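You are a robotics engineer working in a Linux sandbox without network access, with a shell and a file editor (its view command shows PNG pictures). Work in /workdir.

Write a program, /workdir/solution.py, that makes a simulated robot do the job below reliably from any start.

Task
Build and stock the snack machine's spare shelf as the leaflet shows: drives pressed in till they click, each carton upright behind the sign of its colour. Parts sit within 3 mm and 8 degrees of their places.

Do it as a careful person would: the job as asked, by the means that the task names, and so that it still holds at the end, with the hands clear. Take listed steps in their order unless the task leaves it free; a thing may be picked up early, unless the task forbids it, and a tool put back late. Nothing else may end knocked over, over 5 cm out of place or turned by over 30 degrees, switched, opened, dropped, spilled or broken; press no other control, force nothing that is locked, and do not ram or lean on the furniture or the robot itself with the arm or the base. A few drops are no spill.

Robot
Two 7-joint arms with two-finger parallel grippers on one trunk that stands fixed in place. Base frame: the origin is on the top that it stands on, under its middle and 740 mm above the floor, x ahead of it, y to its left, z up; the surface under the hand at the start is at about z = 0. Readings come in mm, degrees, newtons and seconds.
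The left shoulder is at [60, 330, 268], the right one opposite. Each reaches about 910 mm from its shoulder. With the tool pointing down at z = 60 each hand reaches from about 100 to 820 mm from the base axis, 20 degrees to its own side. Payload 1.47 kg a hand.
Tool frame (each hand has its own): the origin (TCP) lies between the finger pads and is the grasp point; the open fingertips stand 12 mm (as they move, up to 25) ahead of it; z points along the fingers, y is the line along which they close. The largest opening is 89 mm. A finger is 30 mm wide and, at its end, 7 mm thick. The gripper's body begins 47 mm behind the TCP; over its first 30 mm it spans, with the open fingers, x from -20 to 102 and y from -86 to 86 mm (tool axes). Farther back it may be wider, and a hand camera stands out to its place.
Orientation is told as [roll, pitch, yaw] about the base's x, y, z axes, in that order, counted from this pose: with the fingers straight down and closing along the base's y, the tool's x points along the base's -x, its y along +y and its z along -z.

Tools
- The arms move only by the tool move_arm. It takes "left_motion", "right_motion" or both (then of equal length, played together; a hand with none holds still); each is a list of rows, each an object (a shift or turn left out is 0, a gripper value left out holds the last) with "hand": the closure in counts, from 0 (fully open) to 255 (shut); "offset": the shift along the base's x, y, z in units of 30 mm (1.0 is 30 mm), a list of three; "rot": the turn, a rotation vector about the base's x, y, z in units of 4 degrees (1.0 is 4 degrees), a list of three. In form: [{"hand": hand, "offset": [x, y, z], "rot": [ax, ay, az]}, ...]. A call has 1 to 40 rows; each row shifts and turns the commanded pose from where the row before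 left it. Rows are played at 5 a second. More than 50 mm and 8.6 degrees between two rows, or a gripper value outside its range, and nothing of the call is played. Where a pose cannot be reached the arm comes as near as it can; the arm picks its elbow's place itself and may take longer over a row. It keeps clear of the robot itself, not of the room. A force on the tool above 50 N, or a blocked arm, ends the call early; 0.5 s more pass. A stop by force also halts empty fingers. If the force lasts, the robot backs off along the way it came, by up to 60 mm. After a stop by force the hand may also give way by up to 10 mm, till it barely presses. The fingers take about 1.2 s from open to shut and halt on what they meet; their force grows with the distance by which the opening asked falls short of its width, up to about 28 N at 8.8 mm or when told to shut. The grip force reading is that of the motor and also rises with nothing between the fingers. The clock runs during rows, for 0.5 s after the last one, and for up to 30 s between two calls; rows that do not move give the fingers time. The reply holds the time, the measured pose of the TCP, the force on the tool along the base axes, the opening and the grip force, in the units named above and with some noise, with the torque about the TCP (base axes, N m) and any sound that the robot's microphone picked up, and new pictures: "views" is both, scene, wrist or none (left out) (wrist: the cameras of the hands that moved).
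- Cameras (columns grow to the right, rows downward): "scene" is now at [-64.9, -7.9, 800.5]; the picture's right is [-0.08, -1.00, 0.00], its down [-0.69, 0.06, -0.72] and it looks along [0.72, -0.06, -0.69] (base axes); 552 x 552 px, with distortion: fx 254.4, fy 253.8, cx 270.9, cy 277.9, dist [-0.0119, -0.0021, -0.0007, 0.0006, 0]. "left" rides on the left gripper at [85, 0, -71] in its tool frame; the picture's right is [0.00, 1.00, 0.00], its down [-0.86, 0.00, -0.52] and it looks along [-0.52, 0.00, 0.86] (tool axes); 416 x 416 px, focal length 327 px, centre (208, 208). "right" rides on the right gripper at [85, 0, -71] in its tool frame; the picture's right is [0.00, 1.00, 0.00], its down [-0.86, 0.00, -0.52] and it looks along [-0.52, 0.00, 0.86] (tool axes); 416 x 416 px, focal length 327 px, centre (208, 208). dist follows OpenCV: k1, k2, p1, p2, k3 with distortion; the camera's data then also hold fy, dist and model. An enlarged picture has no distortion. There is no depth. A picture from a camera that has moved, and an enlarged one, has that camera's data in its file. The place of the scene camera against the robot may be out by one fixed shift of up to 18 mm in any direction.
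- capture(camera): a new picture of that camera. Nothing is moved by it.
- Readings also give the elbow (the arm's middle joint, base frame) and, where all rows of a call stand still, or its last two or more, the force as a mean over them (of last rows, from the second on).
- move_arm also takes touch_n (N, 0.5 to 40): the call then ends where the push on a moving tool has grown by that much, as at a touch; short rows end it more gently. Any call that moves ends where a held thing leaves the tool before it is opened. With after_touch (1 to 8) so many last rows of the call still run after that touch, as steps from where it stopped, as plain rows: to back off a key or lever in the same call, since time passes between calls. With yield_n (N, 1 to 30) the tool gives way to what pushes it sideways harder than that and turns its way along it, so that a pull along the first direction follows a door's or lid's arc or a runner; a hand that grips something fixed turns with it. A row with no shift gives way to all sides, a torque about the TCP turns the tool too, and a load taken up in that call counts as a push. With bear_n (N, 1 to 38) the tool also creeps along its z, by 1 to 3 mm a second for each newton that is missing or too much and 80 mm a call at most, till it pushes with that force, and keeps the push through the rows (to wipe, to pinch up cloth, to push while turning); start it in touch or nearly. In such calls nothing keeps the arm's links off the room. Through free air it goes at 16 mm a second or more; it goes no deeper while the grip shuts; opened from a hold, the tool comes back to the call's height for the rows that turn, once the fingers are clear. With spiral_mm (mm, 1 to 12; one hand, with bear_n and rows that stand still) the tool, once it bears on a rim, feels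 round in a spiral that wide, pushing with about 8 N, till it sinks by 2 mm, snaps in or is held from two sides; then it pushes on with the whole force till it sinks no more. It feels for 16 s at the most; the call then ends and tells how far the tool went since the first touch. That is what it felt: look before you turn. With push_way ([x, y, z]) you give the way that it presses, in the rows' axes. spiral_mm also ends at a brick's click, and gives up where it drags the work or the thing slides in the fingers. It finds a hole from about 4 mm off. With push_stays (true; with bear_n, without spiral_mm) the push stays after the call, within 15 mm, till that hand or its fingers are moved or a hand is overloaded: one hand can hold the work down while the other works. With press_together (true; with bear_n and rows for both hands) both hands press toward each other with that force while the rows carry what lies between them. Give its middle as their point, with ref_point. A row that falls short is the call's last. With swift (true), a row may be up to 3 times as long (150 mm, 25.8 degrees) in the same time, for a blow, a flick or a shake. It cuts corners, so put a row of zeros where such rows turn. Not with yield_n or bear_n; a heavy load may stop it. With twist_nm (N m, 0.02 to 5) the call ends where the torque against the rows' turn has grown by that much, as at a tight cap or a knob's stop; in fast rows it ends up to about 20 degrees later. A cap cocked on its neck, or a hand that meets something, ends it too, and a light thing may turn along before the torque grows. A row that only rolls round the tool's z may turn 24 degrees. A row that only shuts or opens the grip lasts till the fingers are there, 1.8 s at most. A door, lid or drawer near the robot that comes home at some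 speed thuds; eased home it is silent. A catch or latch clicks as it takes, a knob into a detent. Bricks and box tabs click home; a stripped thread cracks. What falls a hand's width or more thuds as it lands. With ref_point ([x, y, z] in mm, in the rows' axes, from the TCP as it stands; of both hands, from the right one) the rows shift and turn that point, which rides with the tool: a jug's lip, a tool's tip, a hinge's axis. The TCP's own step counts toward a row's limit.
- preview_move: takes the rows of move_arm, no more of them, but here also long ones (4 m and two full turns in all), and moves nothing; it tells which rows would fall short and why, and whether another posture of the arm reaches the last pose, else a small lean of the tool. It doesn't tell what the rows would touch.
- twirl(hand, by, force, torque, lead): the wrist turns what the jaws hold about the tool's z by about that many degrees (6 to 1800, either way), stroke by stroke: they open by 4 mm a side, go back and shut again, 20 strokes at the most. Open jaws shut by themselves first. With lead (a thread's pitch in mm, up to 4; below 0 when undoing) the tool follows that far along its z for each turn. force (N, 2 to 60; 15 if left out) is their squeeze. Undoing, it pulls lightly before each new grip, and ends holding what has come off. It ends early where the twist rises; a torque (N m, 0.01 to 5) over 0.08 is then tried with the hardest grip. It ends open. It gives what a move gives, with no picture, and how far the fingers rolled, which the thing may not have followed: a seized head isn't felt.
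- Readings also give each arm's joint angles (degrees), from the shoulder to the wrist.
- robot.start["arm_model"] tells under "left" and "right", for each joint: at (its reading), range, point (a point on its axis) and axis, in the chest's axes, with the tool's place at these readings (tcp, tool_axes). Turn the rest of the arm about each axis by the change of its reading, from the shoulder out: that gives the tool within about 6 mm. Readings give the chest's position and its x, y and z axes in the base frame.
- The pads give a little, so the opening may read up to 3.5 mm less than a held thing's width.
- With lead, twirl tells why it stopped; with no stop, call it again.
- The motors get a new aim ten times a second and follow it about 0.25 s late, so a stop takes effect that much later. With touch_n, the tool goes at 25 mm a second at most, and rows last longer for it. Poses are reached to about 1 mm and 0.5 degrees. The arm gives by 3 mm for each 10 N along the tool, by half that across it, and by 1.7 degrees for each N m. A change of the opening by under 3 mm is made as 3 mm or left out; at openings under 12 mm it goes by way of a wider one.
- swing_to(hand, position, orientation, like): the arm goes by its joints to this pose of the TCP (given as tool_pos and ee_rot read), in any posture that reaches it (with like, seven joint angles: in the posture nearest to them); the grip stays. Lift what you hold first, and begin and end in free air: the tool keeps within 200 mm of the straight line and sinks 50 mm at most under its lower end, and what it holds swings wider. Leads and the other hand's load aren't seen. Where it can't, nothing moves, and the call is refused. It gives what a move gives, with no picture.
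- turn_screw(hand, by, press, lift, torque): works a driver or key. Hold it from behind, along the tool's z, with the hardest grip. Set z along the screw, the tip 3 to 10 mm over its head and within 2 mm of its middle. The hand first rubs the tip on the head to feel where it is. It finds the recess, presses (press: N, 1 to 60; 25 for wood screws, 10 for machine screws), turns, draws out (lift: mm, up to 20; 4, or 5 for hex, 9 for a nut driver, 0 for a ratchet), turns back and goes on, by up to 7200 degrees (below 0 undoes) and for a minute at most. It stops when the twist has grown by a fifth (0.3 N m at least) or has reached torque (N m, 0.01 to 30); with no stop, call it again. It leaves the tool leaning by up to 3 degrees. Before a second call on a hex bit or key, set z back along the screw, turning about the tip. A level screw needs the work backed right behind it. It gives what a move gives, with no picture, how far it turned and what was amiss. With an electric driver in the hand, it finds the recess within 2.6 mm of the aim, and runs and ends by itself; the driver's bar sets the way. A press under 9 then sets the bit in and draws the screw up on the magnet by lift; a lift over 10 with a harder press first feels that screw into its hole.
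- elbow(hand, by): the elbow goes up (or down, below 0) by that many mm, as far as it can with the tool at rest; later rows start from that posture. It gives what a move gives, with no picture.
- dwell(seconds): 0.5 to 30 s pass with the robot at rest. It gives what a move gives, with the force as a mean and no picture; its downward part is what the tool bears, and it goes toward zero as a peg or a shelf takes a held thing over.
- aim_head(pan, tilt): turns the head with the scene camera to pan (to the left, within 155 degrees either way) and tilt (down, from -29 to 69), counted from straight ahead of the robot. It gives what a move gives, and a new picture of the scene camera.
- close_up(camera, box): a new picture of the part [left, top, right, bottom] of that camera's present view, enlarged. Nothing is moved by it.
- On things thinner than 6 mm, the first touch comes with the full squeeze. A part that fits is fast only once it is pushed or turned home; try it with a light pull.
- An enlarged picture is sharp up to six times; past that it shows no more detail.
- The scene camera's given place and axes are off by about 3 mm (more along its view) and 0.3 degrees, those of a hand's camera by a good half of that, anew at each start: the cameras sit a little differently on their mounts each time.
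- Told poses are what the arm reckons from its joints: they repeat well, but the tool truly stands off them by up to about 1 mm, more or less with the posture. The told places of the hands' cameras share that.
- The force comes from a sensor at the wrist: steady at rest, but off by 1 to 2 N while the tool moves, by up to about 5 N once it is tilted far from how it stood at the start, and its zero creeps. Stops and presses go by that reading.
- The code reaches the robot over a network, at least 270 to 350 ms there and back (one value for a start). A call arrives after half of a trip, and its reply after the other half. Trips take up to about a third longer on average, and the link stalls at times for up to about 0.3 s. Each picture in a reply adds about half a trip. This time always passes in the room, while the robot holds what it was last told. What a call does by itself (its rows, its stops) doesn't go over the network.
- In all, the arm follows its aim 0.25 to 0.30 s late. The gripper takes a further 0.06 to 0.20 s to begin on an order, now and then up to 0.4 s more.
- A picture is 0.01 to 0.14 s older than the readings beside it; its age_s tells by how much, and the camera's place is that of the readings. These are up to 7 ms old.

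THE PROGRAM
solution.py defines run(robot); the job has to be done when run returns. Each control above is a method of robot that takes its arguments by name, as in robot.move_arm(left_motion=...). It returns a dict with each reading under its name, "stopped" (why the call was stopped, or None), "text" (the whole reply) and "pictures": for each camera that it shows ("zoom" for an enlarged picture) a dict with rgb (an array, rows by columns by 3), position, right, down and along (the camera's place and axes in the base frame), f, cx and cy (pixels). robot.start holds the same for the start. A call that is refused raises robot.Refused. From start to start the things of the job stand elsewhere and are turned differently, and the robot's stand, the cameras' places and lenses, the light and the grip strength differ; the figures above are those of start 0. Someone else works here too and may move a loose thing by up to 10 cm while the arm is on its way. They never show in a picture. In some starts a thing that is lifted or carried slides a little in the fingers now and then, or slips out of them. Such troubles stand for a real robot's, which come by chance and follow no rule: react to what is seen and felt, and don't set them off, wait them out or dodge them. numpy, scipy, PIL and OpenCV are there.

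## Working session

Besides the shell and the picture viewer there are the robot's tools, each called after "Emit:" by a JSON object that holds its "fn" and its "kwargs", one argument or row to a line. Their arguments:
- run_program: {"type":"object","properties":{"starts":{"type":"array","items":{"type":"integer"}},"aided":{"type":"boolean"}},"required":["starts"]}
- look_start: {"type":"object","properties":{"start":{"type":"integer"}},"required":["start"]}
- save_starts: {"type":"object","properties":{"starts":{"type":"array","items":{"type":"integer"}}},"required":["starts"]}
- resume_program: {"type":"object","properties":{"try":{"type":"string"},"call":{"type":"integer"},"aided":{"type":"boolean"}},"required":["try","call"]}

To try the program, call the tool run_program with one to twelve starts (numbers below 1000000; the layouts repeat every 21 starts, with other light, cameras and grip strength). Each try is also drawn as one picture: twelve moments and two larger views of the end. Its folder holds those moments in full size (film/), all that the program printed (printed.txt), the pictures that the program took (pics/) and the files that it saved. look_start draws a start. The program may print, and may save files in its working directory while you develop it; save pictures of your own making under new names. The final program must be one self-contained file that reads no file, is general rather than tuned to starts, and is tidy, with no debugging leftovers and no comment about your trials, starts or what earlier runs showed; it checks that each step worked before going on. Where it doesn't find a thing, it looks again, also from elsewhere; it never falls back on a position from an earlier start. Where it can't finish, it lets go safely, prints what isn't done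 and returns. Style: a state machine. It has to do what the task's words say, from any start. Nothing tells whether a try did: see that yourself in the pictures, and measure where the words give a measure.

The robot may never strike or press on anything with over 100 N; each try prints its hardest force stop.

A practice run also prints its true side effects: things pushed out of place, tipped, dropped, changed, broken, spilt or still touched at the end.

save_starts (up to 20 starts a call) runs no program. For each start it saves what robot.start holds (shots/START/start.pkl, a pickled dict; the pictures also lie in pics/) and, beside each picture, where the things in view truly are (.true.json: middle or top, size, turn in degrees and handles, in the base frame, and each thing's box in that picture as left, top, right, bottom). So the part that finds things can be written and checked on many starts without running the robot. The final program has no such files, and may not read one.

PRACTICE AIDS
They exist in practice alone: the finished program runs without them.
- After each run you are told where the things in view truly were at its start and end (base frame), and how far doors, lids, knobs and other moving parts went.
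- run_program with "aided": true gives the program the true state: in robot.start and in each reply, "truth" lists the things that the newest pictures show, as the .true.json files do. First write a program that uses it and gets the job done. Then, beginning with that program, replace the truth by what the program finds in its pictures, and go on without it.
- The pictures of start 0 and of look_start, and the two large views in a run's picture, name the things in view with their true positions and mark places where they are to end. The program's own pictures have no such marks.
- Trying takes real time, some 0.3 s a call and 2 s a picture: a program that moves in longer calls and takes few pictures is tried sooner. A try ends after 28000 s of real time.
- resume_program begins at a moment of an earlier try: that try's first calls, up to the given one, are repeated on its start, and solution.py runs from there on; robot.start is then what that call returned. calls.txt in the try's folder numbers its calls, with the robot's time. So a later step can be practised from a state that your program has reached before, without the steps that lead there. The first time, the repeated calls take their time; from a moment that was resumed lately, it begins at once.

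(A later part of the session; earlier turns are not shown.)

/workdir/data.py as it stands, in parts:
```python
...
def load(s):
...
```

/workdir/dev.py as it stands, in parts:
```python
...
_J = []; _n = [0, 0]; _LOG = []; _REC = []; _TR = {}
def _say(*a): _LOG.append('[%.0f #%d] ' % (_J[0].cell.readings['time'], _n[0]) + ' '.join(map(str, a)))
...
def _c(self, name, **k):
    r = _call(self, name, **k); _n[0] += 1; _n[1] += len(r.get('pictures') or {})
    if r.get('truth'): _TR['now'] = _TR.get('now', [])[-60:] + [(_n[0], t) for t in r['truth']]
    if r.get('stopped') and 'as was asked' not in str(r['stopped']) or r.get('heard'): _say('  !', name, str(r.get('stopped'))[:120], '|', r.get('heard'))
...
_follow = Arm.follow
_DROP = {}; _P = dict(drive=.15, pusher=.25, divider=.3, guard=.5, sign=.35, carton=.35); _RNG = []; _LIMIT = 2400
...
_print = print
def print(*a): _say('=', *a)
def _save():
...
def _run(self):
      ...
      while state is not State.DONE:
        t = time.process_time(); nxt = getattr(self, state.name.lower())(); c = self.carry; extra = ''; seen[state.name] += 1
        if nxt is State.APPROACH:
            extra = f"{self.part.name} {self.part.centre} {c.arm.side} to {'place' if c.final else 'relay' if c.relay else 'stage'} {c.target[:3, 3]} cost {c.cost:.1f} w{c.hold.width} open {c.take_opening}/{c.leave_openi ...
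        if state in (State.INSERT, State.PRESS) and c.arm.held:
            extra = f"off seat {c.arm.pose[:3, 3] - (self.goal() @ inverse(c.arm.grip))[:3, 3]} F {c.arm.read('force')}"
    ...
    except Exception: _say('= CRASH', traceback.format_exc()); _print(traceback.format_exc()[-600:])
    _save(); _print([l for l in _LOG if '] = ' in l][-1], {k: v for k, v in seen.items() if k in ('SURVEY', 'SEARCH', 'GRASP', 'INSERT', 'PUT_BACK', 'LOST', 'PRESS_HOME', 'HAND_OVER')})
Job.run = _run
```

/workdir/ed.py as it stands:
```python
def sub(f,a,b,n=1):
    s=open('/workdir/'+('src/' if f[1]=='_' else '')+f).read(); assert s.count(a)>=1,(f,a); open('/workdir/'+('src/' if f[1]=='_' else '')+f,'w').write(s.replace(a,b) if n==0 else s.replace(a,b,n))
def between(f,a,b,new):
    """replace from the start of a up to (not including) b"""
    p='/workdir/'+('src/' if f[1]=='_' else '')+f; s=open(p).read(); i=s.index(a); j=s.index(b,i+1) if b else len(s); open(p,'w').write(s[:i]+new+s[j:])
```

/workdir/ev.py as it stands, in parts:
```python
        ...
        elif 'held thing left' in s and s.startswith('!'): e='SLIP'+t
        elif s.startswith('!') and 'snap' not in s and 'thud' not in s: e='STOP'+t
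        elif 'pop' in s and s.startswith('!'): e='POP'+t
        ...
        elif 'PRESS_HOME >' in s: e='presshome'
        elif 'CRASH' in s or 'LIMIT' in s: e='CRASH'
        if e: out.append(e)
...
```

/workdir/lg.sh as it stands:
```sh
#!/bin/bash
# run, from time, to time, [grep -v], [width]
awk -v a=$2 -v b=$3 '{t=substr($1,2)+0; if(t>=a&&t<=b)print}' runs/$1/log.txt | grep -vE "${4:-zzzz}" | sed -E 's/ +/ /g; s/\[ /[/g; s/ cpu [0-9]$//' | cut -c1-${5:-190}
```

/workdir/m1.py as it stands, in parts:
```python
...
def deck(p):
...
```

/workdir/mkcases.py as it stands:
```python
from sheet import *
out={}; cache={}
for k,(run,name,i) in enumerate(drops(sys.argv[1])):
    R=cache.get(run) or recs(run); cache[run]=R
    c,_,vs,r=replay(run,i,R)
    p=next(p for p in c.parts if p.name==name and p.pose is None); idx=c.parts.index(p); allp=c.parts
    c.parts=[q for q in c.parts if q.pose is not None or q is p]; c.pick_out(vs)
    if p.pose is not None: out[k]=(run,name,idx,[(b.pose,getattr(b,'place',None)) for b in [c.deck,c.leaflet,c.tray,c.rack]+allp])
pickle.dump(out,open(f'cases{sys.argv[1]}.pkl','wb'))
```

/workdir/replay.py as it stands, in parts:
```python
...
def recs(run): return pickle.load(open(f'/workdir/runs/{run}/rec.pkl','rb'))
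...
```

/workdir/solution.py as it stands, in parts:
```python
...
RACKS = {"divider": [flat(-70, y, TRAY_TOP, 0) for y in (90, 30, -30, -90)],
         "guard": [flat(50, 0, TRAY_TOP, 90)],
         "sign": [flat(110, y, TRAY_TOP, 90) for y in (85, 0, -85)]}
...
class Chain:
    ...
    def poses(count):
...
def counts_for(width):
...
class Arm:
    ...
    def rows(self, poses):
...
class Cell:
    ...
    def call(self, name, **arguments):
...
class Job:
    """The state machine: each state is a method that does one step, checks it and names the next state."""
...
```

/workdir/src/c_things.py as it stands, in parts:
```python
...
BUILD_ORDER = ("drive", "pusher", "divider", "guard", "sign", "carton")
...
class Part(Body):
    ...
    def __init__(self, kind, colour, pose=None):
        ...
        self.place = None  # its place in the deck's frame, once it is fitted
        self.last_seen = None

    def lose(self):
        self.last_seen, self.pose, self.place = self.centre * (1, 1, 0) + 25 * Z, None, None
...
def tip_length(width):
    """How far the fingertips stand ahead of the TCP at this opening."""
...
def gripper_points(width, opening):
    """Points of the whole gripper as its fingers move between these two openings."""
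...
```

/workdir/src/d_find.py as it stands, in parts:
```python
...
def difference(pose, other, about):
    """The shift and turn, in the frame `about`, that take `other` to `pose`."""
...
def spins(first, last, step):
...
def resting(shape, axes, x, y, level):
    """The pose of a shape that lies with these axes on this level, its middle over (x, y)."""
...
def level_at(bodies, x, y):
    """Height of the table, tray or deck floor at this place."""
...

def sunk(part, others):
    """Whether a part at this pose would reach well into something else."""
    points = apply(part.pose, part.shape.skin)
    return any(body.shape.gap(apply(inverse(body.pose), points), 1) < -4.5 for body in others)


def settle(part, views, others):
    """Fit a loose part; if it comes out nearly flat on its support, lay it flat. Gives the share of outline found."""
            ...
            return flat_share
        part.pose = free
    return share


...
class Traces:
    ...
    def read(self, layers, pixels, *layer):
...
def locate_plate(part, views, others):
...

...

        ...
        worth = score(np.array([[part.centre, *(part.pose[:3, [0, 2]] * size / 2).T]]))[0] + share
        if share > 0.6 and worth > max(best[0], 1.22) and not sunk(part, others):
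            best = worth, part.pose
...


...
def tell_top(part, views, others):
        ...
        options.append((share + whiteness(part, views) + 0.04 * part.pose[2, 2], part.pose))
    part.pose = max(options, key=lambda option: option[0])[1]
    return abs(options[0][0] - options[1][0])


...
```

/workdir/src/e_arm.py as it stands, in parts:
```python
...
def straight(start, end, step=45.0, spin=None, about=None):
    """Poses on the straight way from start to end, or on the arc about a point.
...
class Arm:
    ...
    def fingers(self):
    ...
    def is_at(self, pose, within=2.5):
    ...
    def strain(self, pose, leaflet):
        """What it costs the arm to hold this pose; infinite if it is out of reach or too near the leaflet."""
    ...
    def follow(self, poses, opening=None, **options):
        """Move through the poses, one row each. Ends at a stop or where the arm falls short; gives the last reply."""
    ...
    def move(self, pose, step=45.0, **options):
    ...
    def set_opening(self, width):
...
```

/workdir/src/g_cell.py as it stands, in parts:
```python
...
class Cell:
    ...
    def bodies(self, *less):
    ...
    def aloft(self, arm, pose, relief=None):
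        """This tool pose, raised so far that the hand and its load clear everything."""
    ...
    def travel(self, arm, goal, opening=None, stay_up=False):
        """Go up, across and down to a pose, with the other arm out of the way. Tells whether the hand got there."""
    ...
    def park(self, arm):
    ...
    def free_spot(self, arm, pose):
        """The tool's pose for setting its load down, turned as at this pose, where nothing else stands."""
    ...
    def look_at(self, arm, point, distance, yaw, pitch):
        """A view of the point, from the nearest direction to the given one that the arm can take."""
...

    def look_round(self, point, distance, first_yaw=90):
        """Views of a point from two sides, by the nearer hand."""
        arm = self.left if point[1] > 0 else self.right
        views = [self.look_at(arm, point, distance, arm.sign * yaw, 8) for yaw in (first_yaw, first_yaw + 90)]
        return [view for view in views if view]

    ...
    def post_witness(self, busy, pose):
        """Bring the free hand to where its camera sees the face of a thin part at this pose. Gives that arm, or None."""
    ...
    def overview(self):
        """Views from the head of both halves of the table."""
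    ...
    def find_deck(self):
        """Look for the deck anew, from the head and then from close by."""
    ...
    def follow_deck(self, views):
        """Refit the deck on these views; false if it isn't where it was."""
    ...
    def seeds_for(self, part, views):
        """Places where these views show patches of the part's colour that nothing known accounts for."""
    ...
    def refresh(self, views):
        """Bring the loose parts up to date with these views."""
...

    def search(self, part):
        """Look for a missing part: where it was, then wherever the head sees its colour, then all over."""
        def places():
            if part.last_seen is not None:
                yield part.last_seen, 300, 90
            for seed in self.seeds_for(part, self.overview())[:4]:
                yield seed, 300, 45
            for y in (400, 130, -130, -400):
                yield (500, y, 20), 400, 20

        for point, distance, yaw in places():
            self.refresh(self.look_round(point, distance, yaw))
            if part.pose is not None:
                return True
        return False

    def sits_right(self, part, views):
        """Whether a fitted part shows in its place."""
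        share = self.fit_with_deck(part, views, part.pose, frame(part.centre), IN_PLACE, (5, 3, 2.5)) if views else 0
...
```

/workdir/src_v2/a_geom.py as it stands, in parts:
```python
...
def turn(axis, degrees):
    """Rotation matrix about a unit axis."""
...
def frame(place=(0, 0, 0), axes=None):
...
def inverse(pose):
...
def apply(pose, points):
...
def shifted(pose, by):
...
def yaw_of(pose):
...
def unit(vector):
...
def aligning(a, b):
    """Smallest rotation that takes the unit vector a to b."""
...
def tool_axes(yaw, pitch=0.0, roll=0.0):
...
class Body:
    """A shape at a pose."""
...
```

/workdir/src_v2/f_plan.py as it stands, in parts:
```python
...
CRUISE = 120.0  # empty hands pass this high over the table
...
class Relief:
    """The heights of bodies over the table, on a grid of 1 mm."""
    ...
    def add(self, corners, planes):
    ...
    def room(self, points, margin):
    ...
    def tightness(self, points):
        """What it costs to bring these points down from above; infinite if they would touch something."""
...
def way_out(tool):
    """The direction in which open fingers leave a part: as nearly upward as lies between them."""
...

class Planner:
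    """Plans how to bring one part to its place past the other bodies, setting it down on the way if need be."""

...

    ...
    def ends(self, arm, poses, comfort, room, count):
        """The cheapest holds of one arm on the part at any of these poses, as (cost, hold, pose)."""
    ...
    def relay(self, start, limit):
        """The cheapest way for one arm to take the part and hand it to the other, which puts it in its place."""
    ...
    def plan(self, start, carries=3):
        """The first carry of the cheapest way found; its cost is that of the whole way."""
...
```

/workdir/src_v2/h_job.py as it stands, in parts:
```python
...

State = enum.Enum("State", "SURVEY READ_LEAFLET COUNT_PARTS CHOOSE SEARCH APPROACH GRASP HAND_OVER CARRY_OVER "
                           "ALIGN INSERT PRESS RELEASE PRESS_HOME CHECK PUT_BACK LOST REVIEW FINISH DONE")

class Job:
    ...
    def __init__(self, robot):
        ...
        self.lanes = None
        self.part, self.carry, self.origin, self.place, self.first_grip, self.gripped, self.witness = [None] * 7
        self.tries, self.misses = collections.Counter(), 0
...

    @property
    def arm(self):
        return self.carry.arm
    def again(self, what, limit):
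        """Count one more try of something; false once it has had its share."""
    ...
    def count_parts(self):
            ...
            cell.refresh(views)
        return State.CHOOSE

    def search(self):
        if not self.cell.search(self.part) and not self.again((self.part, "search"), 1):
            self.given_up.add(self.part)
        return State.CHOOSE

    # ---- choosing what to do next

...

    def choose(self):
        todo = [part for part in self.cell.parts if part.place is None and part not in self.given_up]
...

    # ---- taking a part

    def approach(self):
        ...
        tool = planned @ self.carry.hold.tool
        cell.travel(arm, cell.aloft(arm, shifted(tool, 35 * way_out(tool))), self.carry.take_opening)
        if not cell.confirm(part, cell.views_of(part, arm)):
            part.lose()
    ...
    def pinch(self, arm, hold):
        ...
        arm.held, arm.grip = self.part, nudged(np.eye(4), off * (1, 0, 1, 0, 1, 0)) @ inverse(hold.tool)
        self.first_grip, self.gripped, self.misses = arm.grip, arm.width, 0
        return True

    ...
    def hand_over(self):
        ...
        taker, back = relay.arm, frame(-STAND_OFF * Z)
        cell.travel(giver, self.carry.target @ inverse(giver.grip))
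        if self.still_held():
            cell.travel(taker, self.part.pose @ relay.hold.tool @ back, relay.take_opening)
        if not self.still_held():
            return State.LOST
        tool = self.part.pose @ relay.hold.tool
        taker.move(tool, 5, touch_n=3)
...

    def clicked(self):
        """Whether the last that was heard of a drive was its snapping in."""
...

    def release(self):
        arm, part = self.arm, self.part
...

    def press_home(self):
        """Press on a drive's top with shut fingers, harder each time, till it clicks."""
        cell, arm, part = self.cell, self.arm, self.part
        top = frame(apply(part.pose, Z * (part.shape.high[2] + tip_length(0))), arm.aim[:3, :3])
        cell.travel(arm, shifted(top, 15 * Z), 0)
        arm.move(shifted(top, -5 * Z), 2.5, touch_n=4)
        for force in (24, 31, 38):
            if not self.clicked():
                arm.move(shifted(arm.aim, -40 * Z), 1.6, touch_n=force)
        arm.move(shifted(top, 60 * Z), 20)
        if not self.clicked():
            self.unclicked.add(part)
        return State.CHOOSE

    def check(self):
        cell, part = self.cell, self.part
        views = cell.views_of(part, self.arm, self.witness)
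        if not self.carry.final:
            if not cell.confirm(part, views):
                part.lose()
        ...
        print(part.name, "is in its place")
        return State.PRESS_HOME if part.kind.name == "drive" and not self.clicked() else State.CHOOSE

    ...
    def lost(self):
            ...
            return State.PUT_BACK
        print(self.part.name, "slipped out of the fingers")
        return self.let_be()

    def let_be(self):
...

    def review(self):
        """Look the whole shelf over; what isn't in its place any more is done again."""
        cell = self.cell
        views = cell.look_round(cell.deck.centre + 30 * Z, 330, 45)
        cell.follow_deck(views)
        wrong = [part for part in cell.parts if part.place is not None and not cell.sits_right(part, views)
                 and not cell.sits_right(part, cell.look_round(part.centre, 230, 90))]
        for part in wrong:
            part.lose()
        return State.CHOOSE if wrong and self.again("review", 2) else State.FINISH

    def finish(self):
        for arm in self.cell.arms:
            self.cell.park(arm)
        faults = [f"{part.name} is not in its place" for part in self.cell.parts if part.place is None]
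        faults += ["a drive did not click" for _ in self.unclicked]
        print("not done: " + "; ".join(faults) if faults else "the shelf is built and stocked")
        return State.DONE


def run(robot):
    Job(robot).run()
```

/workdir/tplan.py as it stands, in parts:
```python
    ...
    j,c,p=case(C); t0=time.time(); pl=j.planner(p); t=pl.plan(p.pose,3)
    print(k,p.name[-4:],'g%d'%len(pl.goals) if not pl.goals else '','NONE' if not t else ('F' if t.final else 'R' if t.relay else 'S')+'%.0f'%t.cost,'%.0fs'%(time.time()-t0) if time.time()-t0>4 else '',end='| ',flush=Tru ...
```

```bash
cd /workdir && python3 - <<'EOF'
from ed import *
# --- planner: drag
sub('f_plan.py','''class Planner:''','''Drag = collections.namedtuple("Drag", "arm tool shift")  # shut fingers press on a plate at `tool` and pull it along


class Planner:''')
open('src/f_plan.py','a').write('''
    def slides(self, start):
        """The shifts by which a lying plate can slide without running into anything."""
        shape = self.part.shape
        inner = apply(start, np.clip(shape.skin, shape.low + (3, 0, 3), shape.high - (3, 0, 3)))
        least = min(self.relief.room(inner, 1), 0) - 2
        for spin in spins(yaw_of(start), yaw_of(start) + 360, 15):
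            for distance in range(4, 161, 4):
                points = inner + spin[:, 0] * distance
                if self.relief.room(points, 1) < least or not 330 < points[:, 0].mean() < 650:
                    break
                if distance % 20 == 0:
                    yield spin[:, 0] * distance

    def drag(self, start):
        """How best to pull a plate out from where the fingers find no room at its edges, or None."""
        if not self.part.kind.thin or abs(start[2, 1]) < 0.85:
            return None
        shape, centre = self.part.shape, apply(start, self.part.shape.centre)
        level = aligning(start[:3, 1] * np.sign(start[2, 1]), Z) @ start[:3, :3]
        options = []
        for shift in self.slides(start):
            pose = resting(shape, level, *(centre + shift)[:2], 0)
            pose = shifted(pose, -Z * self.relief.room(apply(pose, shape.skin), 1))
            costs = [end[0] for arm in self.arms for end in self.ends(arm, [pose], 35, self.taking, 2)]
            options.append((min(costs, default=9) + np.linalg.norm(shift) / (70 if costs else -70), shift))
        for _, shift in sorted(options, key=lambda option: option[0])[:20]:
            for arm, yaw in itertools.product(self.arms[::1 if centre[1] > 0 else -1], range(0, 360, 30)):
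                tool = frame(centre + Z * (shape.high[1] + tip_length(0)), tool_axes(arm.sign * (150 + yaw)))
                way = [shifted(tool, shift * share) for share in np.linspace(0, 1, 12)]
                if (all(self.relief.room(apply(pose, gripper_points(0, 0)), 3) > 1 for pose in way)
                        and all(arm.strain(pose, self.leaflet) < 3 for pose in (tool, way[-1], shifted(tool, Z * CRUISE)))):
                    return Drag(arm, tool, shift)
        return None
''')
# --- perception
sub('d_find.py','''def settle(part''','''def lift_clear(part, others):
    """Raise a part by the little that it seems to reach into what it lies on."""
    for rise in (0, 1, 2, 3):
        if not sunk(Body(part.shape, shifted(part.pose, rise * Z)), others, 0.3):
            part.pose = shifted(part.pose, rise * Z)
            break


def settle(part''')
sub('d_find.py','def sunk(part, others):\n    """Whether a part at this pose would reach well into something else."""','def sunk(part, others, depth):\n    """Whether a part at this pose would reach so deep into something else."""')
sub('d_find.py','points), 1) < -4.5 for','points), 1) < -depth for')
sub('d_find.py','not sunk(part, others):','not sunk(part, others, 4.5):')
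sub('d_find.py','''        part.pose = free
    return share''','''        part.pose = free
    lift_clear(part, others)
    return share''')
sub('d_find.py','''    part.pose = max(options, key=lambda option: option[0])[1]
    return abs(options[0][0] - options[1][0])
''','''    part.pose = max(options, key=lambda option: option[0])[1]
    lift_clear(part, others)
''')
sub('g_cell.py','''    def look_round(self, point, distance, first_yaw=90):
        """Views of a point from two sides, by the nearer hand."""
        arm = self.left if point[1] > 0 else self.right
        views = [self.look_at(arm, point, distance, arm.sign * yaw, 8) for yaw in (first_yaw, first_yaw + 90)]
''','''    def look_round(self, point, distance, first_yaw=90, sides=2):
        """Views of a point from several sides, by the nearer hand."""
        arm = self.left if point[1] > 0 else self.right
        views = [self.look_at(arm, point, distance, arm.sign * (first_yaw + 90 * side), 8) for side in range(sides)]
''')
between('g_cell.py','    def search(self','    def sits_right','''    def search(self, part):
        """Look for a missing part: where it was, then wherever the head sees its colour, then all over."""
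        def places():
            if part.last_seen is not None:
                yield part.last_seen, 280, 30, 3
                yield part.last_seen, 380, 75, 3
            for seed in self.seeds_for(part, self.overview())[:4]:
                yield seed, 300, 45, 2
            for y in (400, 130, -130, -400):
                yield (500, y, 20), 400, 20, 3

        for place in places():
            self.refresh(self.look_round(*place))
            if part.pose is not None:
                return True
        return False

''')
sub('c_things.py','''        self.last_seen = None
''','''        self.last_seen = None
        self.latched = False  # whether a drive was heard to click
''')
# --- job
sub('h_job.py','''CHOOSE SEARCH APPROACH GRASP HAND_OVER CARRY_OVER "
                           "ALIGN INSERT PRESS RELEASE PRESS_HOME CHECK PUT_BACK LOST REVIEW FINISH DONE")''','''CHOOSE SEARCH DRAG APPROACH GRASP HAND_OVER "
                           "CARRY_OVER ALIGN INSERT PRESS RELEASE PRESS_HOME CHECK PUT_BACK LOST REVIEW LET_GO FINISH DONE")''')
between('h_job.py','        self.part, self.carry, self.origin','    @property\n    def arm','''        self.part, self.carry, self.pull, self.place = None, None, None, None
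        self.origin, self.first_grip, self.gripped, self.witness = None, None, None, None
        self.tries, self.misses = collections.Counter(), 0
        self.shunned, self.given_up = collections.defaultdict(set), set()
        self.shaken = False  # whether something has fallen since the shelf was last looked over

    def run(self):
        state = State.SURVEY
        while state is not State.DONE:
            state = self.step(state)

    def step(self, state):
        try:
            return getattr(self, state.name.lower())()
        except Exception as trouble:
            print(f"{state.name} broke off: {trouble!r}")
            if state is State.FINISH:
                return State.DONE
            return State.FINISH if state is State.LET_GO else State.LET_GO

''')
between('h_job.py','    def search(self):','    # ---- choosing','''    def search(self):
        if not self.cell.search(self.part) and not self.again((self.part, "search"), 1):
            self.given_up.add(self.part)
        return State.REVIEW if self.shaken else State.CHOOSE

''')
between('h_job.py','    def choose(self):','    # ---- taking a part','''    def todo(self):
        """The parts of the first step that isn't done."""
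        todo = [part for part in self.cell.parts if part.place is None and part not in self.given_up]
        step = min((BUILD_ORDER.index(part.kind.name) for part in todo), default=0)
        return [part for part in todo if part.kind.name == BUILD_ORDER[step]]

    def note_if_in_place(self, part):
        """A part may have fallen into its place, or not have left it."""
        for place in self.places_for(part):
            off = difference(part.pose, place, place @ frame(part.shape.centre))
            if np.linalg.norm(off[:2]) < 1.6 and abs(off[2]) < 3 and np.linalg.norm(off[3:]) < math.radians(2.5):
                part.pose, part.place = place, inverse(self.cell.deck.pose) @ place

    def best_carry(self, planners):
        for carries, limit in ((1, Planner.GOOD_ENOUGH), (3, math.inf)):
            plans = [(planner.part, planner.plan(planner.part.pose, carries)) for planner in planners]
            plans = [(part, carry) for part, carry in plans if carry and carry.cost < limit]
            if plans:
                self.part, self.carry = min(plans, key=lambda plan: plan[1].cost)
                self.place = inverse(self.cell.deck.pose) @ (self.carry.relay or self.carry).target
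                return True
        return False

    def choose(self):
        cell = self.cell
        for part in cell.parts:
            if part.place is None and part.pose is not None:
                self.note_if_in_place(part)
            if part.kind.name == "drive" and part.place is not None and not part.latched and self.again((part, "press"), 2):
                self.part = part
                return State.PRESS_HOME
        todo = self.todo()
        if not todo:
            return State.REVIEW
        self.part = next((part for part in todo if part.pose is None), None)
        if self.part:
            return State.SEARCH
        fallen = [part for part in todo if part.last_seen is not None]
        for group in (fallen, [part for part in todo if part not in fallen]):
            planners = [self.planner(part) for part in group]
            if self.best_carry(planners):
                return State.APPROACH
            for planner in planners:
                self.part, self.pull = planner.part, planner.drag(planner.part.pose)
                if self.pull and self.again((self.part, "drag"), 5):
                    return State.DRAG
        self.part = (fallen + todo)[0]
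        self.part.lose()
        self.shunned[self.part].clear()
        if not self.again((self.part, "plan"), 2):
            self.given_up.add(self.part)
        return State.CHOOSE

    def drag(self):
        """Pull a lying plate into the open under the shut fingertips, feeling for it anew at each stroke."""
        cell, (arm, tool, shift) = self.cell, self.pull
        strokes = math.ceil(np.linalg.norm(shift) / 30)
        if cell.travel(arm, cell.aloft(arm, tool), 0) and not arm.move(shifted(tool, 10 * Z), 5, touch_n=4)["stopped"]:
            for _ in range(strokes):
                if not arm.move(shifted(arm.aim, -22 * Z), 1.5, touch_n=2.5)["stopped"]:
                    break
                arm.move(shifted(arm.aim, -3 * Z))
                blocked = arm.move(shifted(arm.aim, shift / strokes), 5, touch_n=12)["stopped"]
                arm.move(shifted(arm.aim, 6 * Z))
                if blocked:
                    break
        self.part.pose = shifted(self.part.pose, (arm.pose[:3, 3] - tool[:3, 3]) * (1, 1, 0))
        self.part.lose()
        self.shunned[self.part].clear()
        arm.move(cell.aloft(arm, arm.aim))
        return State.CHOOSE

''')
sub('h_job.py','''        cell.travel(arm, cell.aloft(arm, shifted(tool, 35 * way_out(tool))), self.carry.take_opening)
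''','''        if not cell.travel(arm, cell.aloft(arm, shifted(tool, 35 * way_out(tool))), self.carry.take_opening):
            self.shunned[part].add(self.carry.hold)
            return State.CHOOSE
''')
sub('h_job.py','''        cell.travel(giver, self.carry.target @ inverse(giver.grip))
        if self.still_held():
            cell.travel(taker, self.part.pose @ relay.hold.tool @ back, relay.take_opening)
        if not self.still_held():
            return State.LOST
''','''        met = (cell.travel(giver, self.carry.target @ inverse(giver.grip)) and self.still_held()
               and cell.travel(taker, self.part.pose @ relay.hold.tool @ back, relay.take_opening))
        if not met or not self.still_held():
            return State.LOST
''')
sub('h_job.py','''        if self.still_held():
            cell.travel(arm, self.goal() @ inverse(arm.grip), stay_up=True)
        self.witness = cell.post_witness(arm, self.goal()) if self.part.kind.thin and self.still_held() else None
''','''        if not (self.still_held() and cell.travel(arm, self.goal() @ inverse(arm.grip), stay_up=True)):
            return State.LOST
        self.witness = cell.post_witness(arm, self.goal()) if self.part.kind.thin and self.still_held() else None
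''')
between('h_job.py','    def clicked(self):','    def release(self):','''    def push_down(self, force):
        """Push on the drive with this force, and listen for its click."""
        self.arm.move(shifted(self.arm.aim, -1.5 * force * Z), 1.6, touch_n=force)
        self.part.latched = self.cell.sounds.rfind("snap") > self.cell.sounds.rfind("pop")

    def press(self):
        """Push the drive home while it is still in the fingers."""
        self.push_down(21)
        return State.RELEASE

''')
between('h_job.py','    def press_home(self):','    def check(self):','''    def press_home(self):
        """Press on a drive's top with shut fingers, harder each time, till it clicks."""
        cell, part = self.cell, self.part
        point = apply(part.pose, Z * (part.shape.high[2] + tip_length(0)))
        relief = Relief(cell.bodies(part))
        tools = [(arm, frame(point, part.pose[:3, :3] @ tool_axes(yaw))) for arm in cell.arms for yaw in range(0, 360, 45)]
        arm, top = min(tools, key=lambda option: option[0].strain(option[1], cell.leaflet) - option[0].sign * point[1] / 500
                       + relief.tightness(apply(option[1], gripper_points(0, 0))))
        if cell.travel(arm, cell.aloft(arm, top), 0):
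            cell.sounds = ""
            arm.move(shifted(top, 15 * Z), 20)
            arm.move(shifted(top, -5 * Z), 2.5, touch_n=4)
            for force in (24, 31, 38):
                if not part.latched:
                    self.push_down(arm, force)
            arm.move(cell.aloft(arm, top), 20)
        return State.CHOOSE

''')
sub('h_job.py','def push_down(self, force):','def push_down(self, arm, force):')
sub('h_job.py','self.arm.move(shifted(self.arm.aim, -1.5 * force * Z)','arm.move(shifted(arm.aim, -1.5 * force * Z)')
sub('h_job.py','self.push_down(21)','self.push_down(self.arm, 21)')
sub('h_job.py','''        return State.PRESS_HOME if part.kind.name == "drive" and not self.clicked() else State.CHOOSE''','''        return State.CHOOSE''')
sub('h_job.py','''        self.first_grip, self.gripped, self.misses = arm.grip, arm.width, 0
''','''        self.first_grip, self.gripped, self.misses, self.part.latched = arm.grip, arm.width, 0, False
''')
sub('h_job.py','''        print(self.part.name, "slipped out of the fingers")
''','''        print(self.part.name, "slipped out of the fingers")
        self.shaken = bool(level_at([self.cell.deck], *self.part.centre[:2]))
''')
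between('h_job.py','    def review(self):','def run(robot)','''    def review(self):
        """Look the whole shelf over; what isn't in its place any more is done again."""
        cell, self.shaken = self.cell, False
        views = cell.look_round(cell.deck.centre + 30 * Z, 330, 45)
        if not (views and cell.follow_deck(views)) and cell.find_deck():
            views = cell.look_round(cell.deck.centre + 30 * Z, 330, 45)
        wrong = [part for part in cell.parts if part.place is not None and not cell.sits_right(part, views)
                 and not cell.sits_right(part, cell.look_round(part.centre, 230, 90))]
        for part in wrong:
            part.lose()
        return State.CHOOSE if self.todo() and self.again("review", 10) else State.FINISH

    def let_go(self):
        """After a step that broke off: set down what is held, clear the hands and go on if that makes sense."""
        cell = self.cell
        for arm in cell.arms:
            arm.aim = arm.pose
            if arm.held:
                tool = cell.free_spot(arm, arm.held.pose)
                cell.travel(arm, shifted(tool, 25 * Z))
                arm.move(shifted(tool, -15 * Z), 3, touch_n=3)
                arm.set_opening(arm.width + 14)
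                arm.held.lose()
                arm.held = None
            arm.move(cell.aloft(arm, arm.aim), 20)
        if self.part:
            self.tries[self.part] += 2
        return State.CHOOSE if self.lanes and self.again("trouble", 5) else State.FINISH

    def finish(self):
        faults = [f"{part.name} is not in its place" for part in self.cell.parts if part.place is None]
        faults += ["a drive did not click" for part in self.cell.parts
                   if part.kind.name == "drive" and part.place is not None and not part.latched]
        print("not done: " + "; ".join(faults) if faults else "the shelf is built and stocked")
        for arm in self.cell.arms:
            self.cell.park(arm)
        return State.DONE


''')
# --- dev logging
sub('dev.py',"""    if r.get('truth'):""","""    hp = [l for l in r['text'].split('\\n') if l.startswith('hardest press')]
    if hp and hp != _TR.get('hp'): _TR['hp'] = hp; _say('  ! PRESSED', name, hp[0][-8:], self.left.read('joint angles'), self.right.read('joint angles'))
    if name == 'swing_to': _TR['swings'] = _TR.get('swings', 0) + 1
    if r.get('truth'):""")
sub('dev.py',"nxt = getattr(self, state.name.lower())(); c = self.carry","nxt = self.step(state); c = self.carry")
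sub('dev.py',"def print(*a): _say('=', *a)","def print(*a): _say('=', *a, *([traceback.format_exc()] if 'broke off' in a[0] else []))")
sub('dev.py',"        if state in (State.INSERT, State.PRESS) and c.arm.held:","        if nxt is State.DRAG: extra = f'{self.part.name} {self.part.centre} {self.pull.arm.side} by {self.pull.shift}'\n        if state in (State.INSERT, State.PRESS) and c.arm.held:")
sub('dev.py',"('SURVEY', 'SEARCH', 'GRASP', 'INSERT', 'PUT_BACK', 'LOST', 'PRESS_HOME', 'HAND_OVER')}","('SEARCH', 'GRASP', 'PUT_BACK', 'LOST', 'DRAG', 'LET_GO')}")
sub('ev.py',"        elif 'CRASH' in s","        elif s.startswith('DRAG >'): e='DRAG'+t\n        elif 'broke off' in s: e='BROKE'+t\n        elif 'CRASH' in s")
sub('ev.py',"        elif s.startswith('!') and 'snap' not in s","        elif 'PRESSED' in s: e='ARMPRESS'+t\n        elif s.startswith('!') and 'snap' not in s")
sub('tplan.py',"if not t else ('F'","+str((lambda d:d and (d.arm.side,d.shift))(pl.drag(p.pose))) if not t else ('F'")
EOF
python3 mkcases.py 013; python3 tplan.py 013 6 10 18 21 29 30 41 53 60 61 19 47
```

```text
6 sign  R10 | 10 ider  S12 | 18 ider  R5 | 19 ider  R5 | 21 sign  NONENone | 29 ider  NONE('right', array([-60. ,  -0.9,   0. ])) | 30 sign  S13 | 41 ider  NONE('right', array([ -0.2, -20. ,   0. ])) | 47 ider  R5 | 53 ider  NONE('right', array([-30.1, -26.3,   0. ])) | 60 sign  R8 | 61 sign  NONE('right', array([ 2.4, 19.9,  0. ])) | 
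```

```bash
cd /workdir && python3 - <<'EOF'
from ed import *
between('dev.py','_DROP = {}','    r = _follow(self, poses, opening, **k)','''_DROP = {}; _P = dict(drive=.1, pusher=.15, divider=.3, guard=.4, sign=.35, carton=.25); _RNG = []; _LIMIT = 2600
_pinch = Job.pinch
def _p(self, arm, hold):
    if not _RNG: _RNG.append(np.random.default_rng(int(abs(self.cell.robot.start['left_tool_pos'][0] * 1000 + self.cell.robot.start['right_tool_pos'][1] * 10)) + 7))
    if self.part not in _DROP: _DROP[self.part] = int(_RNG[0].integers(4, 52)) if _RNG[0].random() < _P.get(self.part.kind.name, 0) else None
    ok = _pinch(self, arm, hold)
    if not ok: _say('  pinch failed', arm.width, hold.width)
    return ok
Job.pinch = _p
def _f(self, poses, opening=None, **k):
    if self.held and _DROP.get(self.held) is not None and 'views' not in k:
        i = _DROP[self.held]; _DROP[self.held] -= len(poses)
        if i < len(poses):
            _DROP[self.held] = None; i = min(i, 36); rows = self.rows(poses[:i + 2]); rows[i]['hand'] = counts_for(self.width + 12)
            r = self.cell.call('move_arm', **{self.side + '_motion': rows + [{}] * 2}, **k); self.aim = self.pose
            if self.width > 1: self.move(self.cell.aloft(self, self.aim), opening=self.width + 12); self.set_opening(0)
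            _say('  INJECTED drop', self.held.name, 'row', i, 'of', len(poses), self.held.centre); return dict(r, stopped='injected')
''')
EOF
cat > mkresume.py <<'EOF'
from replay import *
import base64,zlib
run,i,limit=sys.argv[1],int(sys.argv[2]),float(sys.argv[3]); R=recs(run); r=R[i]; n=int(run.split('start')[1])
s=pickle.load(open(f'shots/{n}/start.pkl','rb')); s={k:v for k,v in s.items() if k not in ('truth','text')}
s['pictures']={k:{a:(np.zeros_like(b) if a=='rgb' else b) for a,b in p.items()} for k,p in s['pictures'].items()}
ref=[x for x in R if x['name']=='refresh']; head=next(x['views'][1] for x in R if x['name']=='confirm' and x['views'][-1][4]>400)
blob=base64.b85encode(zlib.compress(pickle.dumps((s,r['state'],[v[2:4] for v in (ref[1]['views'][0],ref[0]['views'][0],head)]),2))).decode()
open('solution.py','w').write(''.join(open(f).read() for f in sorted(glob.glob('src/*.py')))+open('dev.py').read()+f'''
import base64, zlib
def run(robot):
    global _LIMIT
    s, st, cams = pickle.loads(zlib.decompress(base64.b85decode({blob!r}))); now = robot.start
    class Proxy:
        start = s
        def __getattr__(self, k): return getattr(robot, k)
    j = Job(Proxy()); c = j.cell; _J.append(j); _P.clear(); j.lanes = ['blue', 'red', 'green']
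    c.call('dwell', seconds=0.5)
    for a in c.arms: a.aim = a.pose
    for cam, (m, g) in zip((c.left.camera, c.right.camera, c.head), cams): cam.mount, cam.gain = m, g
    for b, (pose, place, seen) in zip([c.deck, c.leaflet, c.tray, c.rack] + c.parts, st):
        b.pose = pose
        if isinstance(b, Part): b.place, b.last_seen, b.latched = place, seen, place is not None
    c.emptied = [c.rack.pose @ slot for k in RACKS for slot in RACKS[k] if not any(p.pose is not None and np.linalg.norm(p.pose[:3, 3] - (c.rack.pose @ slot)[:3, 3]) < 9 for p in c.parts)]
    _LIMIT = c.readings['time'] + {limit}; j.survey = lambda: (c.overview(), State.CHOOSE)[1]; j.run()
''')
print(run,'call',r['call'])
EOF
python3 mkresume.py 013_start13 76 200
```

```text
013_start13 call 276
```

Emit:
{"fn": "resume_program", "kwargs": {
  "try": "013_start13",
  "call": 276,
  "aided": true
}}

```text
start 13: the program ran to its end; ended at 850 s after 76 calls; force stops 0; side effects: none; picture: runs/015_start13/film.png
truly, at the start (base frame, mm): snack shelf deck middle [439.0, -75.0, 10.0], turned 87.0 degrees; lane divider middle [420.0, -465.0, 32.0], turned 90.0 degrees; lane divider middle [420.0, -405.0, 32.0], turned 90.0 degrees; lane divider middle [420.0, -345.0, 32.0], turned 90.0 degrees; lane divider middle [420.0, -285.0, 32.0], turned 90.0 degrees; front guard middle [540.0, -375.0, 25.0], turned 90.0 degrees; blue lane sign middle [600.0, -290.0, 22.0], turned 90.0 degrees; red lane sign middle [600.0, -460.0, 22.0], turned 90.0 degrees; green lane sign middle [600.0, -375.0, 22.0], turned 90.0 degrees; orange snack pusher middle [619.0, 10.0, 31.0], turned 17.0 degrees; blue snack carton middle [395.0, 320.0, 56.0], turned 90.0 degrees; orange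 snack pusher middle [503.0, 308.0, 39.0], turned 125.0 degrees; red snack carton middle [395.0, 150.0, 56.0], turned 90.0 degrees; orange snack pusher middle [657.0, 250.0, 36.0], turned -119.0 degrees; green snack carton middle [395.0, 235.0, 56.0], turned 90.0 degrees; lane drive middle [607.0, 167.0, 23.0], turned -1.0 degrees
truly, at the end (base frame, mm): snack shelf deck middle [439.0, -75.0, 10.0], turned 87.0 degrees; lane divider middle [420.0, -465.0, 32.0], turned 90.0 degrees; lane divider middle [420.0, -405.0, 32.0], turned 90.0 degrees; lane divider middle [420.0, -345.0, 32.0], turned 90.0 degrees; lane divider middle [422.0, -236.0, 9.0], turned -90.0 degrees; front guard middle [540.0, -375.0, 25.0], turned 90.0 degrees; blue lane sign middle [600.0, -290.0, 22.0], turned 90.0 degrees; red lane sign middle [600.0, -460.0, 22.0], turned 90.0 degrees; green lane sign middle [600.0, -375.0, 22.0], turned 90.0 degrees; orange snack pusher middle [437.0, -160.0, 38.0], turned 86.0 degrees; blue snack carton middle [395.0, 320.0, 56.0], turned 90.0 degrees; orange snack pusher middle [442.0, -75.0, 38.0], turned 87.0 degrees; red snack carton middle [395.0, 150.0, 56.0], turned 90.0 degrees; orange snack pusher middle [447.0, 9.0, 38.0], turned 87.0 degrees; green snack carton middle [395.0, 235.0, 56.0], turned 90.0 degrees; lane drive middle [375.0, -72.0, 27.0], turned -93.0 degrees
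[850 #76] = DEV TIME LIMIT {'SEARCH': 6, 'DRAG': 5}
```

```bash
cd /workdir && ./lg.sh 015_start13 0 730 'follow|sight|confirm' 170 | head -32
```

```text
[646 #5] SURVEY > CHOOSE
[646 #5] CHOOSE > SEARCH
[662 #11] refresh r0 found divider [420.4 -234.6 10.1] [0.0, -1.0, 0.01] | missing 
[662 #11] SEARCH > CHOOSE
[662 #11] CHOOSE > DRAG divider [420.4 -234.6 10.1] right by [-5.4 -19.3 0. ]
[680 #14] touch right at [420.5 -235. 35.3] short [0.2 -0.3 11.3] F [-0.4 0.3 0.2] T [-0.04, -0.04, -0.01]
[681 #15] SHORT right [0.3 0.1 2.7 -0. 0.1 -0. ] [16.7 4.8 -1.8 149.1 0.2 26. -15.4] [-2.4 -0.1 6.6] []
[686 #18] DRAG > CHOOSE
[686 #18] CHOOSE > SEARCH
[701 #24] refresh r3 found divider [420.6 -235. 10.6] [0.0, -1.0, 0.02] | missing 
[701 #24] SEARCH > CHOOSE
[701 #24] CHOOSE > DRAG divider [420.6 -235. 10.6] right by [-5.4 -19.3 0. ]
[717 #27] touch right at [420.3 -234.6 35.4] short [-0.2 0.3 11.1] F [-0.5 0.1 0.4] T [-0.02, -0.06, -0.01]
[718 #28] SHORT right [0.2 0.1 2.6 -0. 0.1 0. ] [11. 4.9 3.8 149.1 -1. 26.1 -14.3] [-2.3 -0.4 6.3] []
[722 #31] DRAG > CHOOSE
[722 #31] CHOOSE > SEARCH
```

```bash
cd /workdir && python3 - <<'EOF'
from ed import *
sub('f_plan.py','''Drag = collections.namedtuple("Drag", "arm tool shift")  # shut fingers press on a plate at `tool` and pull it along''',
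'''# Shut fingers feel for a lying plate's top at `probe`, come down by its edge at `start` and push it along.
Nudge = collections.namedtuple("Nudge", "arm probe start shift")''')
between('f_plan.py','    def slides(self',None,'''    def slides(self, start):
        """The edges by which a lying plate can be pushed, each with a shift by which it runs into nothing."""
        shape = self.part.shape
        inner = apply(start, np.clip(shape.skin, shape.low + (3, 0, 3), shape.high - (3, 0, 3)))
        least = min(self.relief.room(inner, 1), 0) - 2
        for edge, slant in itertools.product((X, -X, Z, -Z), (0, -8, 8, -20, 20)):
            way = turn(Z, slant) @ unit(start[:3, :3] @ -edge * (1, 1, 0))
            for distance in range(5, 151, 5):
                points = inner + way * distance
                if self.relief.room(points, 1) < least or not 330 < points[:, 0].mean() < 650:
                    break
                if distance % 15 == 0:
                    yield edge, way * distance

    def nudge(self, start):
        """How best to push a plate out from where the fingers find no room at its edges, or None."""
        if not self.part.kind.thin or abs(start[2, 1]) < 0.85:
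            return None
        shape, centre = self.part.shape, apply(start, self.part.shape.centre)
        level = aligning(start[:3, 1] * np.sign(start[2, 1]), Z) @ start[:3, :3]
        options = []
        for edge, shift in self.slides(start):
            pose = resting(shape, level, *(centre + shift)[:2], 0)
            pose = shifted(pose, -Z * self.relief.room(apply(pose, shape.skin), 1))
            costs = [end[0] for arm in self.arms for end in self.ends(arm, [pose], 35, self.taking, 2)]
            options.append((min(costs, default=9) + np.linalg.norm(shift) / (70 if costs else -70), edge, shift))
        for _, edge, shift in sorted(options, key=lambda option: option[0]):
            out = unit(start[:3, :3] @ edge * (1, 1, 0))
            beside = apply(start, shape.centre + edge * (shape.high - shape.centre)) + 13 * out
            for arm, side in itertools.product(self.arms[::1 if centre[1] > 0 else -1], (1, -1)):
                axes = np.column_stack([np.cross(side * out, -Z), side * out, -Z])
                probe, first = (frame(point + Z * (shape.high[1] + tip_length(0)), axes) for point in (centre, beside))
                way = [shifted(first, shift * share - 5 * out * (share > 0)) for share in np.linspace(0, 1, 12)]
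                if (all(self.relief.room(apply(pose, gripper_points(0, 0)), 1) > 0.7 for pose in [probe] + way)
                        and all(arm.strain(pose, self.leaflet) < 3 for pose in (first, way[-1], shifted(probe, Z * CRUISE)))):
                    return Nudge(arm, probe, shifted(first, -2.4 * Z), shift - 5 * out)
        return None
''')
between('h_job.py','    def drag(self):','    # ---- taking a part','''    def nudge(self):
        """Push a lying plate into the open with the shut fingertips."""
        cell, part, (arm, probe, start, shift) = self.cell, self.part, self.push
        if cell.travel(arm, cell.aloft(arm, probe), 0):
            way = straight(arm.aim, shifted(probe, 8 * Z), 5) + straight(shifted(probe, 8 * Z), shifted(probe, -6 * Z), 1.5)
            felt = arm.follow(way, touch_n=2.5)["stopped"] and arm.is_at(probe, 6)
            start = shifted(start, Z * (arm.pose[2, 3] - probe[2, 3]))
            arm.move(cell.aloft(arm, arm.aim), 30)
            if felt:
                arm.move(shifted(start, Z * (arm.aim[2, 3] - start[2, 3])))
                arm.move(shifted(start, 8 * Z), 5, touch_n=4)
                if arm.is_at(shifted(start, 8 * Z)) and arm.move(start, 1.5, touch_n=2.5) and arm.is_at(start):
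                    arm.move(shifted(arm.aim, shift), 5, touch_n=9)
                    part.pose = shifted(part.pose, arm.pose[:3, 3] - start[:3, 3])
                arm.move(cell.aloft(arm, arm.aim), 30)
        part.lose()
        self.shunned[part].clear()
        return State.CHOOSE

''')
sub('h_job.py','SEARCH DRAG APPROACH','SEARCH NUDGE APPROACH')
sub('h_job.py','self.carry, self.pull, self.place','self.carry, self.push, self.place')
sub('h_job.py','''self.part, self.pull = planner.part, planner.drag(planner.part.pose)
                if self.pull and self.again((self.part, "drag"), 5):
                    return State.DRAG''','''self.part, self.push = planner.part, planner.nudge(planner.part.pose)
                if self.push and self.again((self.part, "nudge"), 5):
                    return State.NUDGE''')
sub('dev.py',"if nxt is State.DRAG: extra = f'{self.part.name} {self.part.centre} {self.pull.arm.side} by {self.pull.shift}'","if nxt is State.NUDGE: extra = f'{self.part.name} {self.part.centre} {self.push.arm.side} by {self.push.shift}'")
sub('dev.py',"'DRAG'","'NUDGE'"); sub('ev.py',"'DRAG >'): e='DRAG'","'NUDGE >'): e='NUDGE'"); sub('tplan.py','pl.drag(','pl.nudge(')
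EOF
python3 tplan.py 013 21 29 41 53 61; python3 mkresume.py 013_start13 76 170
```

```text
21 sign  NONENone | 29 ider  NONE('right', array([19.9, -1.8,  0. ])) | 41 ider  NONE('right', array([-19.8,   2.3,   0. ])) | 53 ider  NONE('right', array([-94.8,   6.4,   0. ])) | 61 sign  NONE('right', array([18.4,  7.9,  0. ])) | 013_start13 call 276
```

Emit:
{"fn": "resume_program", "kwargs": {
  "try": "013_start13",
  "call": 276,
  "aided": true
}}

```text
start 13: the program ran to its end; ended at 825 s after 62 calls; force stops 0; side effects: none; picture: runs/016_start13/film.png
truly, at the start (base frame, mm): snack shelf deck middle [439.0, -75.0, 10.0], turned 87.0 degrees; lane divider middle [420.0, -465.0, 32.0], turned 90.0 degrees; lane divider middle [420.0, -405.0, 32.0], turned 90.0 degrees; lane divider middle [420.0, -345.0, 32.0], turned 90.0 degrees; lane divider middle [420.0, -285.0, 32.0], turned 90.0 degrees; front guard middle [540.0, -375.0, 25.0], turned 90.0 degrees; blue lane sign middle [600.0, -290.0, 22.0], turned 90.0 degrees; red lane sign middle [600.0, -460.0, 22.0], turned 90.0 degrees; green lane sign middle [600.0, -375.0, 22.0], turned 90.0 degrees; orange snack pusher middle [619.0, 10.0, 31.0], turned 17.0 degrees; blue snack carton middle [395.0, 320.0, 56.0], turned 90.0 degrees; orange snack pusher middle [503.0, 308.0, 39.0], turned 125.0 degrees; red snack carton middle [395.0, 150.0, 56.0], turned 90.0 degrees; orange snack pusher middle [657.0, 250.0, 36.0], turned -119.0 degrees; green snack carton middle [395.0, 235.0, 56.0], turned 90.0 degrees; lane drive middle [607.0, 167.0, 23.0], turned -1.0 degrees
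truly, at the end (base frame, mm): snack shelf deck middle [439.0, -75.0, 10.0], turned 87.0 degrees; lane divider middle [420.0, -465.0, 32.0], turned 90.0 degrees; lane divider middle [420.0, -405.0, 32.0], turned 90.0 degrees; lane divider middle [420.0, -345.0, 32.0], turned 90.0 degrees; lane divider middle [418.0, -234.0, 9.0], turned -90.0 degrees; front guard middle [540.0, -375.0, 25.0], turned 90.0 degrees; blue lane sign middle [600.0, -290.0, 22.0], turned 90.0 degrees; red lane sign middle [600.0, -460.0, 22.0], turned 90.0 degrees; green lane sign middle [600.0, -375.0, 22.0], turned 90.0 degrees; orange snack pusher middle [437.0, -160.0, 38.0], turned 86.0 degrees; blue snack carton middle [395.0, 320.0, 56.0], turned 90.0 degrees; orange snack pusher middle [442.0, -75.0, 38.0], turned 87.0 degrees; red snack carton middle [395.0, 150.0, 56.0], turned 90.0 degrees; orange snack pusher middle [447.0, 9.0, 38.0], turned 87.0 degrees; green snack carton middle [395.0, 235.0, 56.0], turned 90.0 degrees; lane drive middle [375.0, -72.0, 27.0], turned -93.0 degrees
[825 #62] = DEV TIME LIMIT {'SEARCH': 4, 'NUDGE': 4}
```

```bash
cd /workdir && ./lg.sh 016_start13 660 1730 'follow|sight|SEARCH|CHECK' 170 | head -32
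```

```text
[661 #11] confirm r1 divider True 0.96 [419.6 -345.3 32. ] moved [0.1 -1.4 -0. 0.6 -0. -0.2] | err [-0.3 -0.3 -0. ] tilt 0 yaw 90.0
[661 #11] confirm r2 blue sign True 0.96 [599.5 -290.6 22. ] moved [-0.4 0. -0. 0. -0.2 0.1] | err [-0.6 0.5 -0. ] tilt 0 yaw 90.0
[661 #11] refresh r0 found divider [420.2 -234.5 9.8] [0.0, -1.0, 0.01] | missing 
[661 #11] CHOOSE > NUDGE divider [420.2 -234.5 9.8] right by [-19.8 2.3 0. ]
[676 #13] touch right at [420.5 -234.6 35.5] short [0.3 -0.1 5.8] F [-0.3 0.3 0.4] T [-0.05, -0.03, -0.01]
[690 #19] NUDGE > CHOOSE
[703 #25] confirm r4 divider True 0.96 [419.8 -345.3 32. ] moved [0.1 0. -0. -0.2 0. 0.2] | err [-0.2 -0.3 -0. ] tilt 0 yaw 90.0
[703 #25] confirm r5 divider True 0.95 [419.7 -405.3 32. ] moved [0.1 -1.4 -0. 0.6 -0. 0.1] | err [-0.3 -0.3 -0. ] tilt 0 yaw 90.0
[703 #25] confirm r6 blue sign True 1.0 [599.4 -290.6 22. ] moved [-0.1 -0.1 -0. 0. -0. -0. ] | err [-0.6 0.6 -0. ] tilt 0 yaw 90.0
[703 #25] refresh r3 found divider [419.6 -234.2 10.5] [-0.0, 1.0, 0.0] | missing 
[703 #25] CHOOSE > NUDGE divider [419.6 -234.2 10.5] right by [-19.8 2.3 0. ]
[720 #27] touch right at [420.1 -233.1 35.2] short [0.5 1.1 4.9] F [-0.7 0.4 0.5] T [-0.08, -0.1, -0.01]
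[734 #33] NUDGE > CHOOSE
[748 #39] confirm r8 divider True 0.96 [419.8 -344.9 32. ] moved [0. 0.4 -0. -0.1 0. 0.1] | err [-0.2 0.1 -0. ] tilt 0 yaw 90.0
[748 #39] confirm r9 divider True 0.97 [419.6 -405.3 32. ] moved [-0.1 0. 0. -0. -0. -0.1] | err [-0.4 -0.3 -0. ] tilt 0 yaw 90.0
[748 #39] confirm r10 blue sign True 0.96 [599.5 -290.6 22. ] moved [0.2 0. 0. -0. 0. 0. ] | err [-0.6 0.5 -0. ] tilt 0 yaw 90.0
[748 #39] refresh r7 found divider [419.1 -234.2 9.7] [0.0, -1.0, 0.01] | missing 
[748 #39] CHOOSE > NUDGE divider [419.1 -234.2 9.7] right by [-19.8 2.3 0. ]
[766 #41] touch right at [418.8 -235. 35.5] short [-0.3 -0.8 5.9] F [-0.5 0.1 0.6] T [-0.06, -0.07, -0.01]
[780 #47] NUDGE > CHOOSE
[794 #54] confirm r12 divider True 0.92 [419.7 -344.9 32. ] moved [-0.1 0. -0. -0. -0. 0. ] | err [-0.3 0.2 -0. ] tilt 0 yaw 90.0
[794 #54] confirm r13 divider True 0.97 [419.7 -405.3 32. ] moved [0.1 -0. -0. -0. 0. 0.1] | err [-0.3 -0.3 -0. ] tilt 0 yaw 90.0
[794 #54] confirm r14 blue sign True 1.0 [599.4 -290.6 22. ] moved [-0.1 -0. -0. 0. -0. -0. ] | err [-0.6 0.6 -0. ] tilt 0 yaw 90.0
[794 #54] refresh r11 found divider [418.6 -234. 9.7] [0.0, -1.0, 0.0] | missing 
[794 #54] CHOOSE > NUDGE divider [418.6 -234. 9.7] right by [-20. 0.2 0. ]
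[811 #56] touch right at [419.2 -234.1 35.3] short [0.6 -0.1 5.7] F [-0.4 0.1 0.4] T [-0.02, -0.06, -0.01]
[825 #62] NUDGE > CHOOSE
[825 #62] = DEV TIME LIMIT
```

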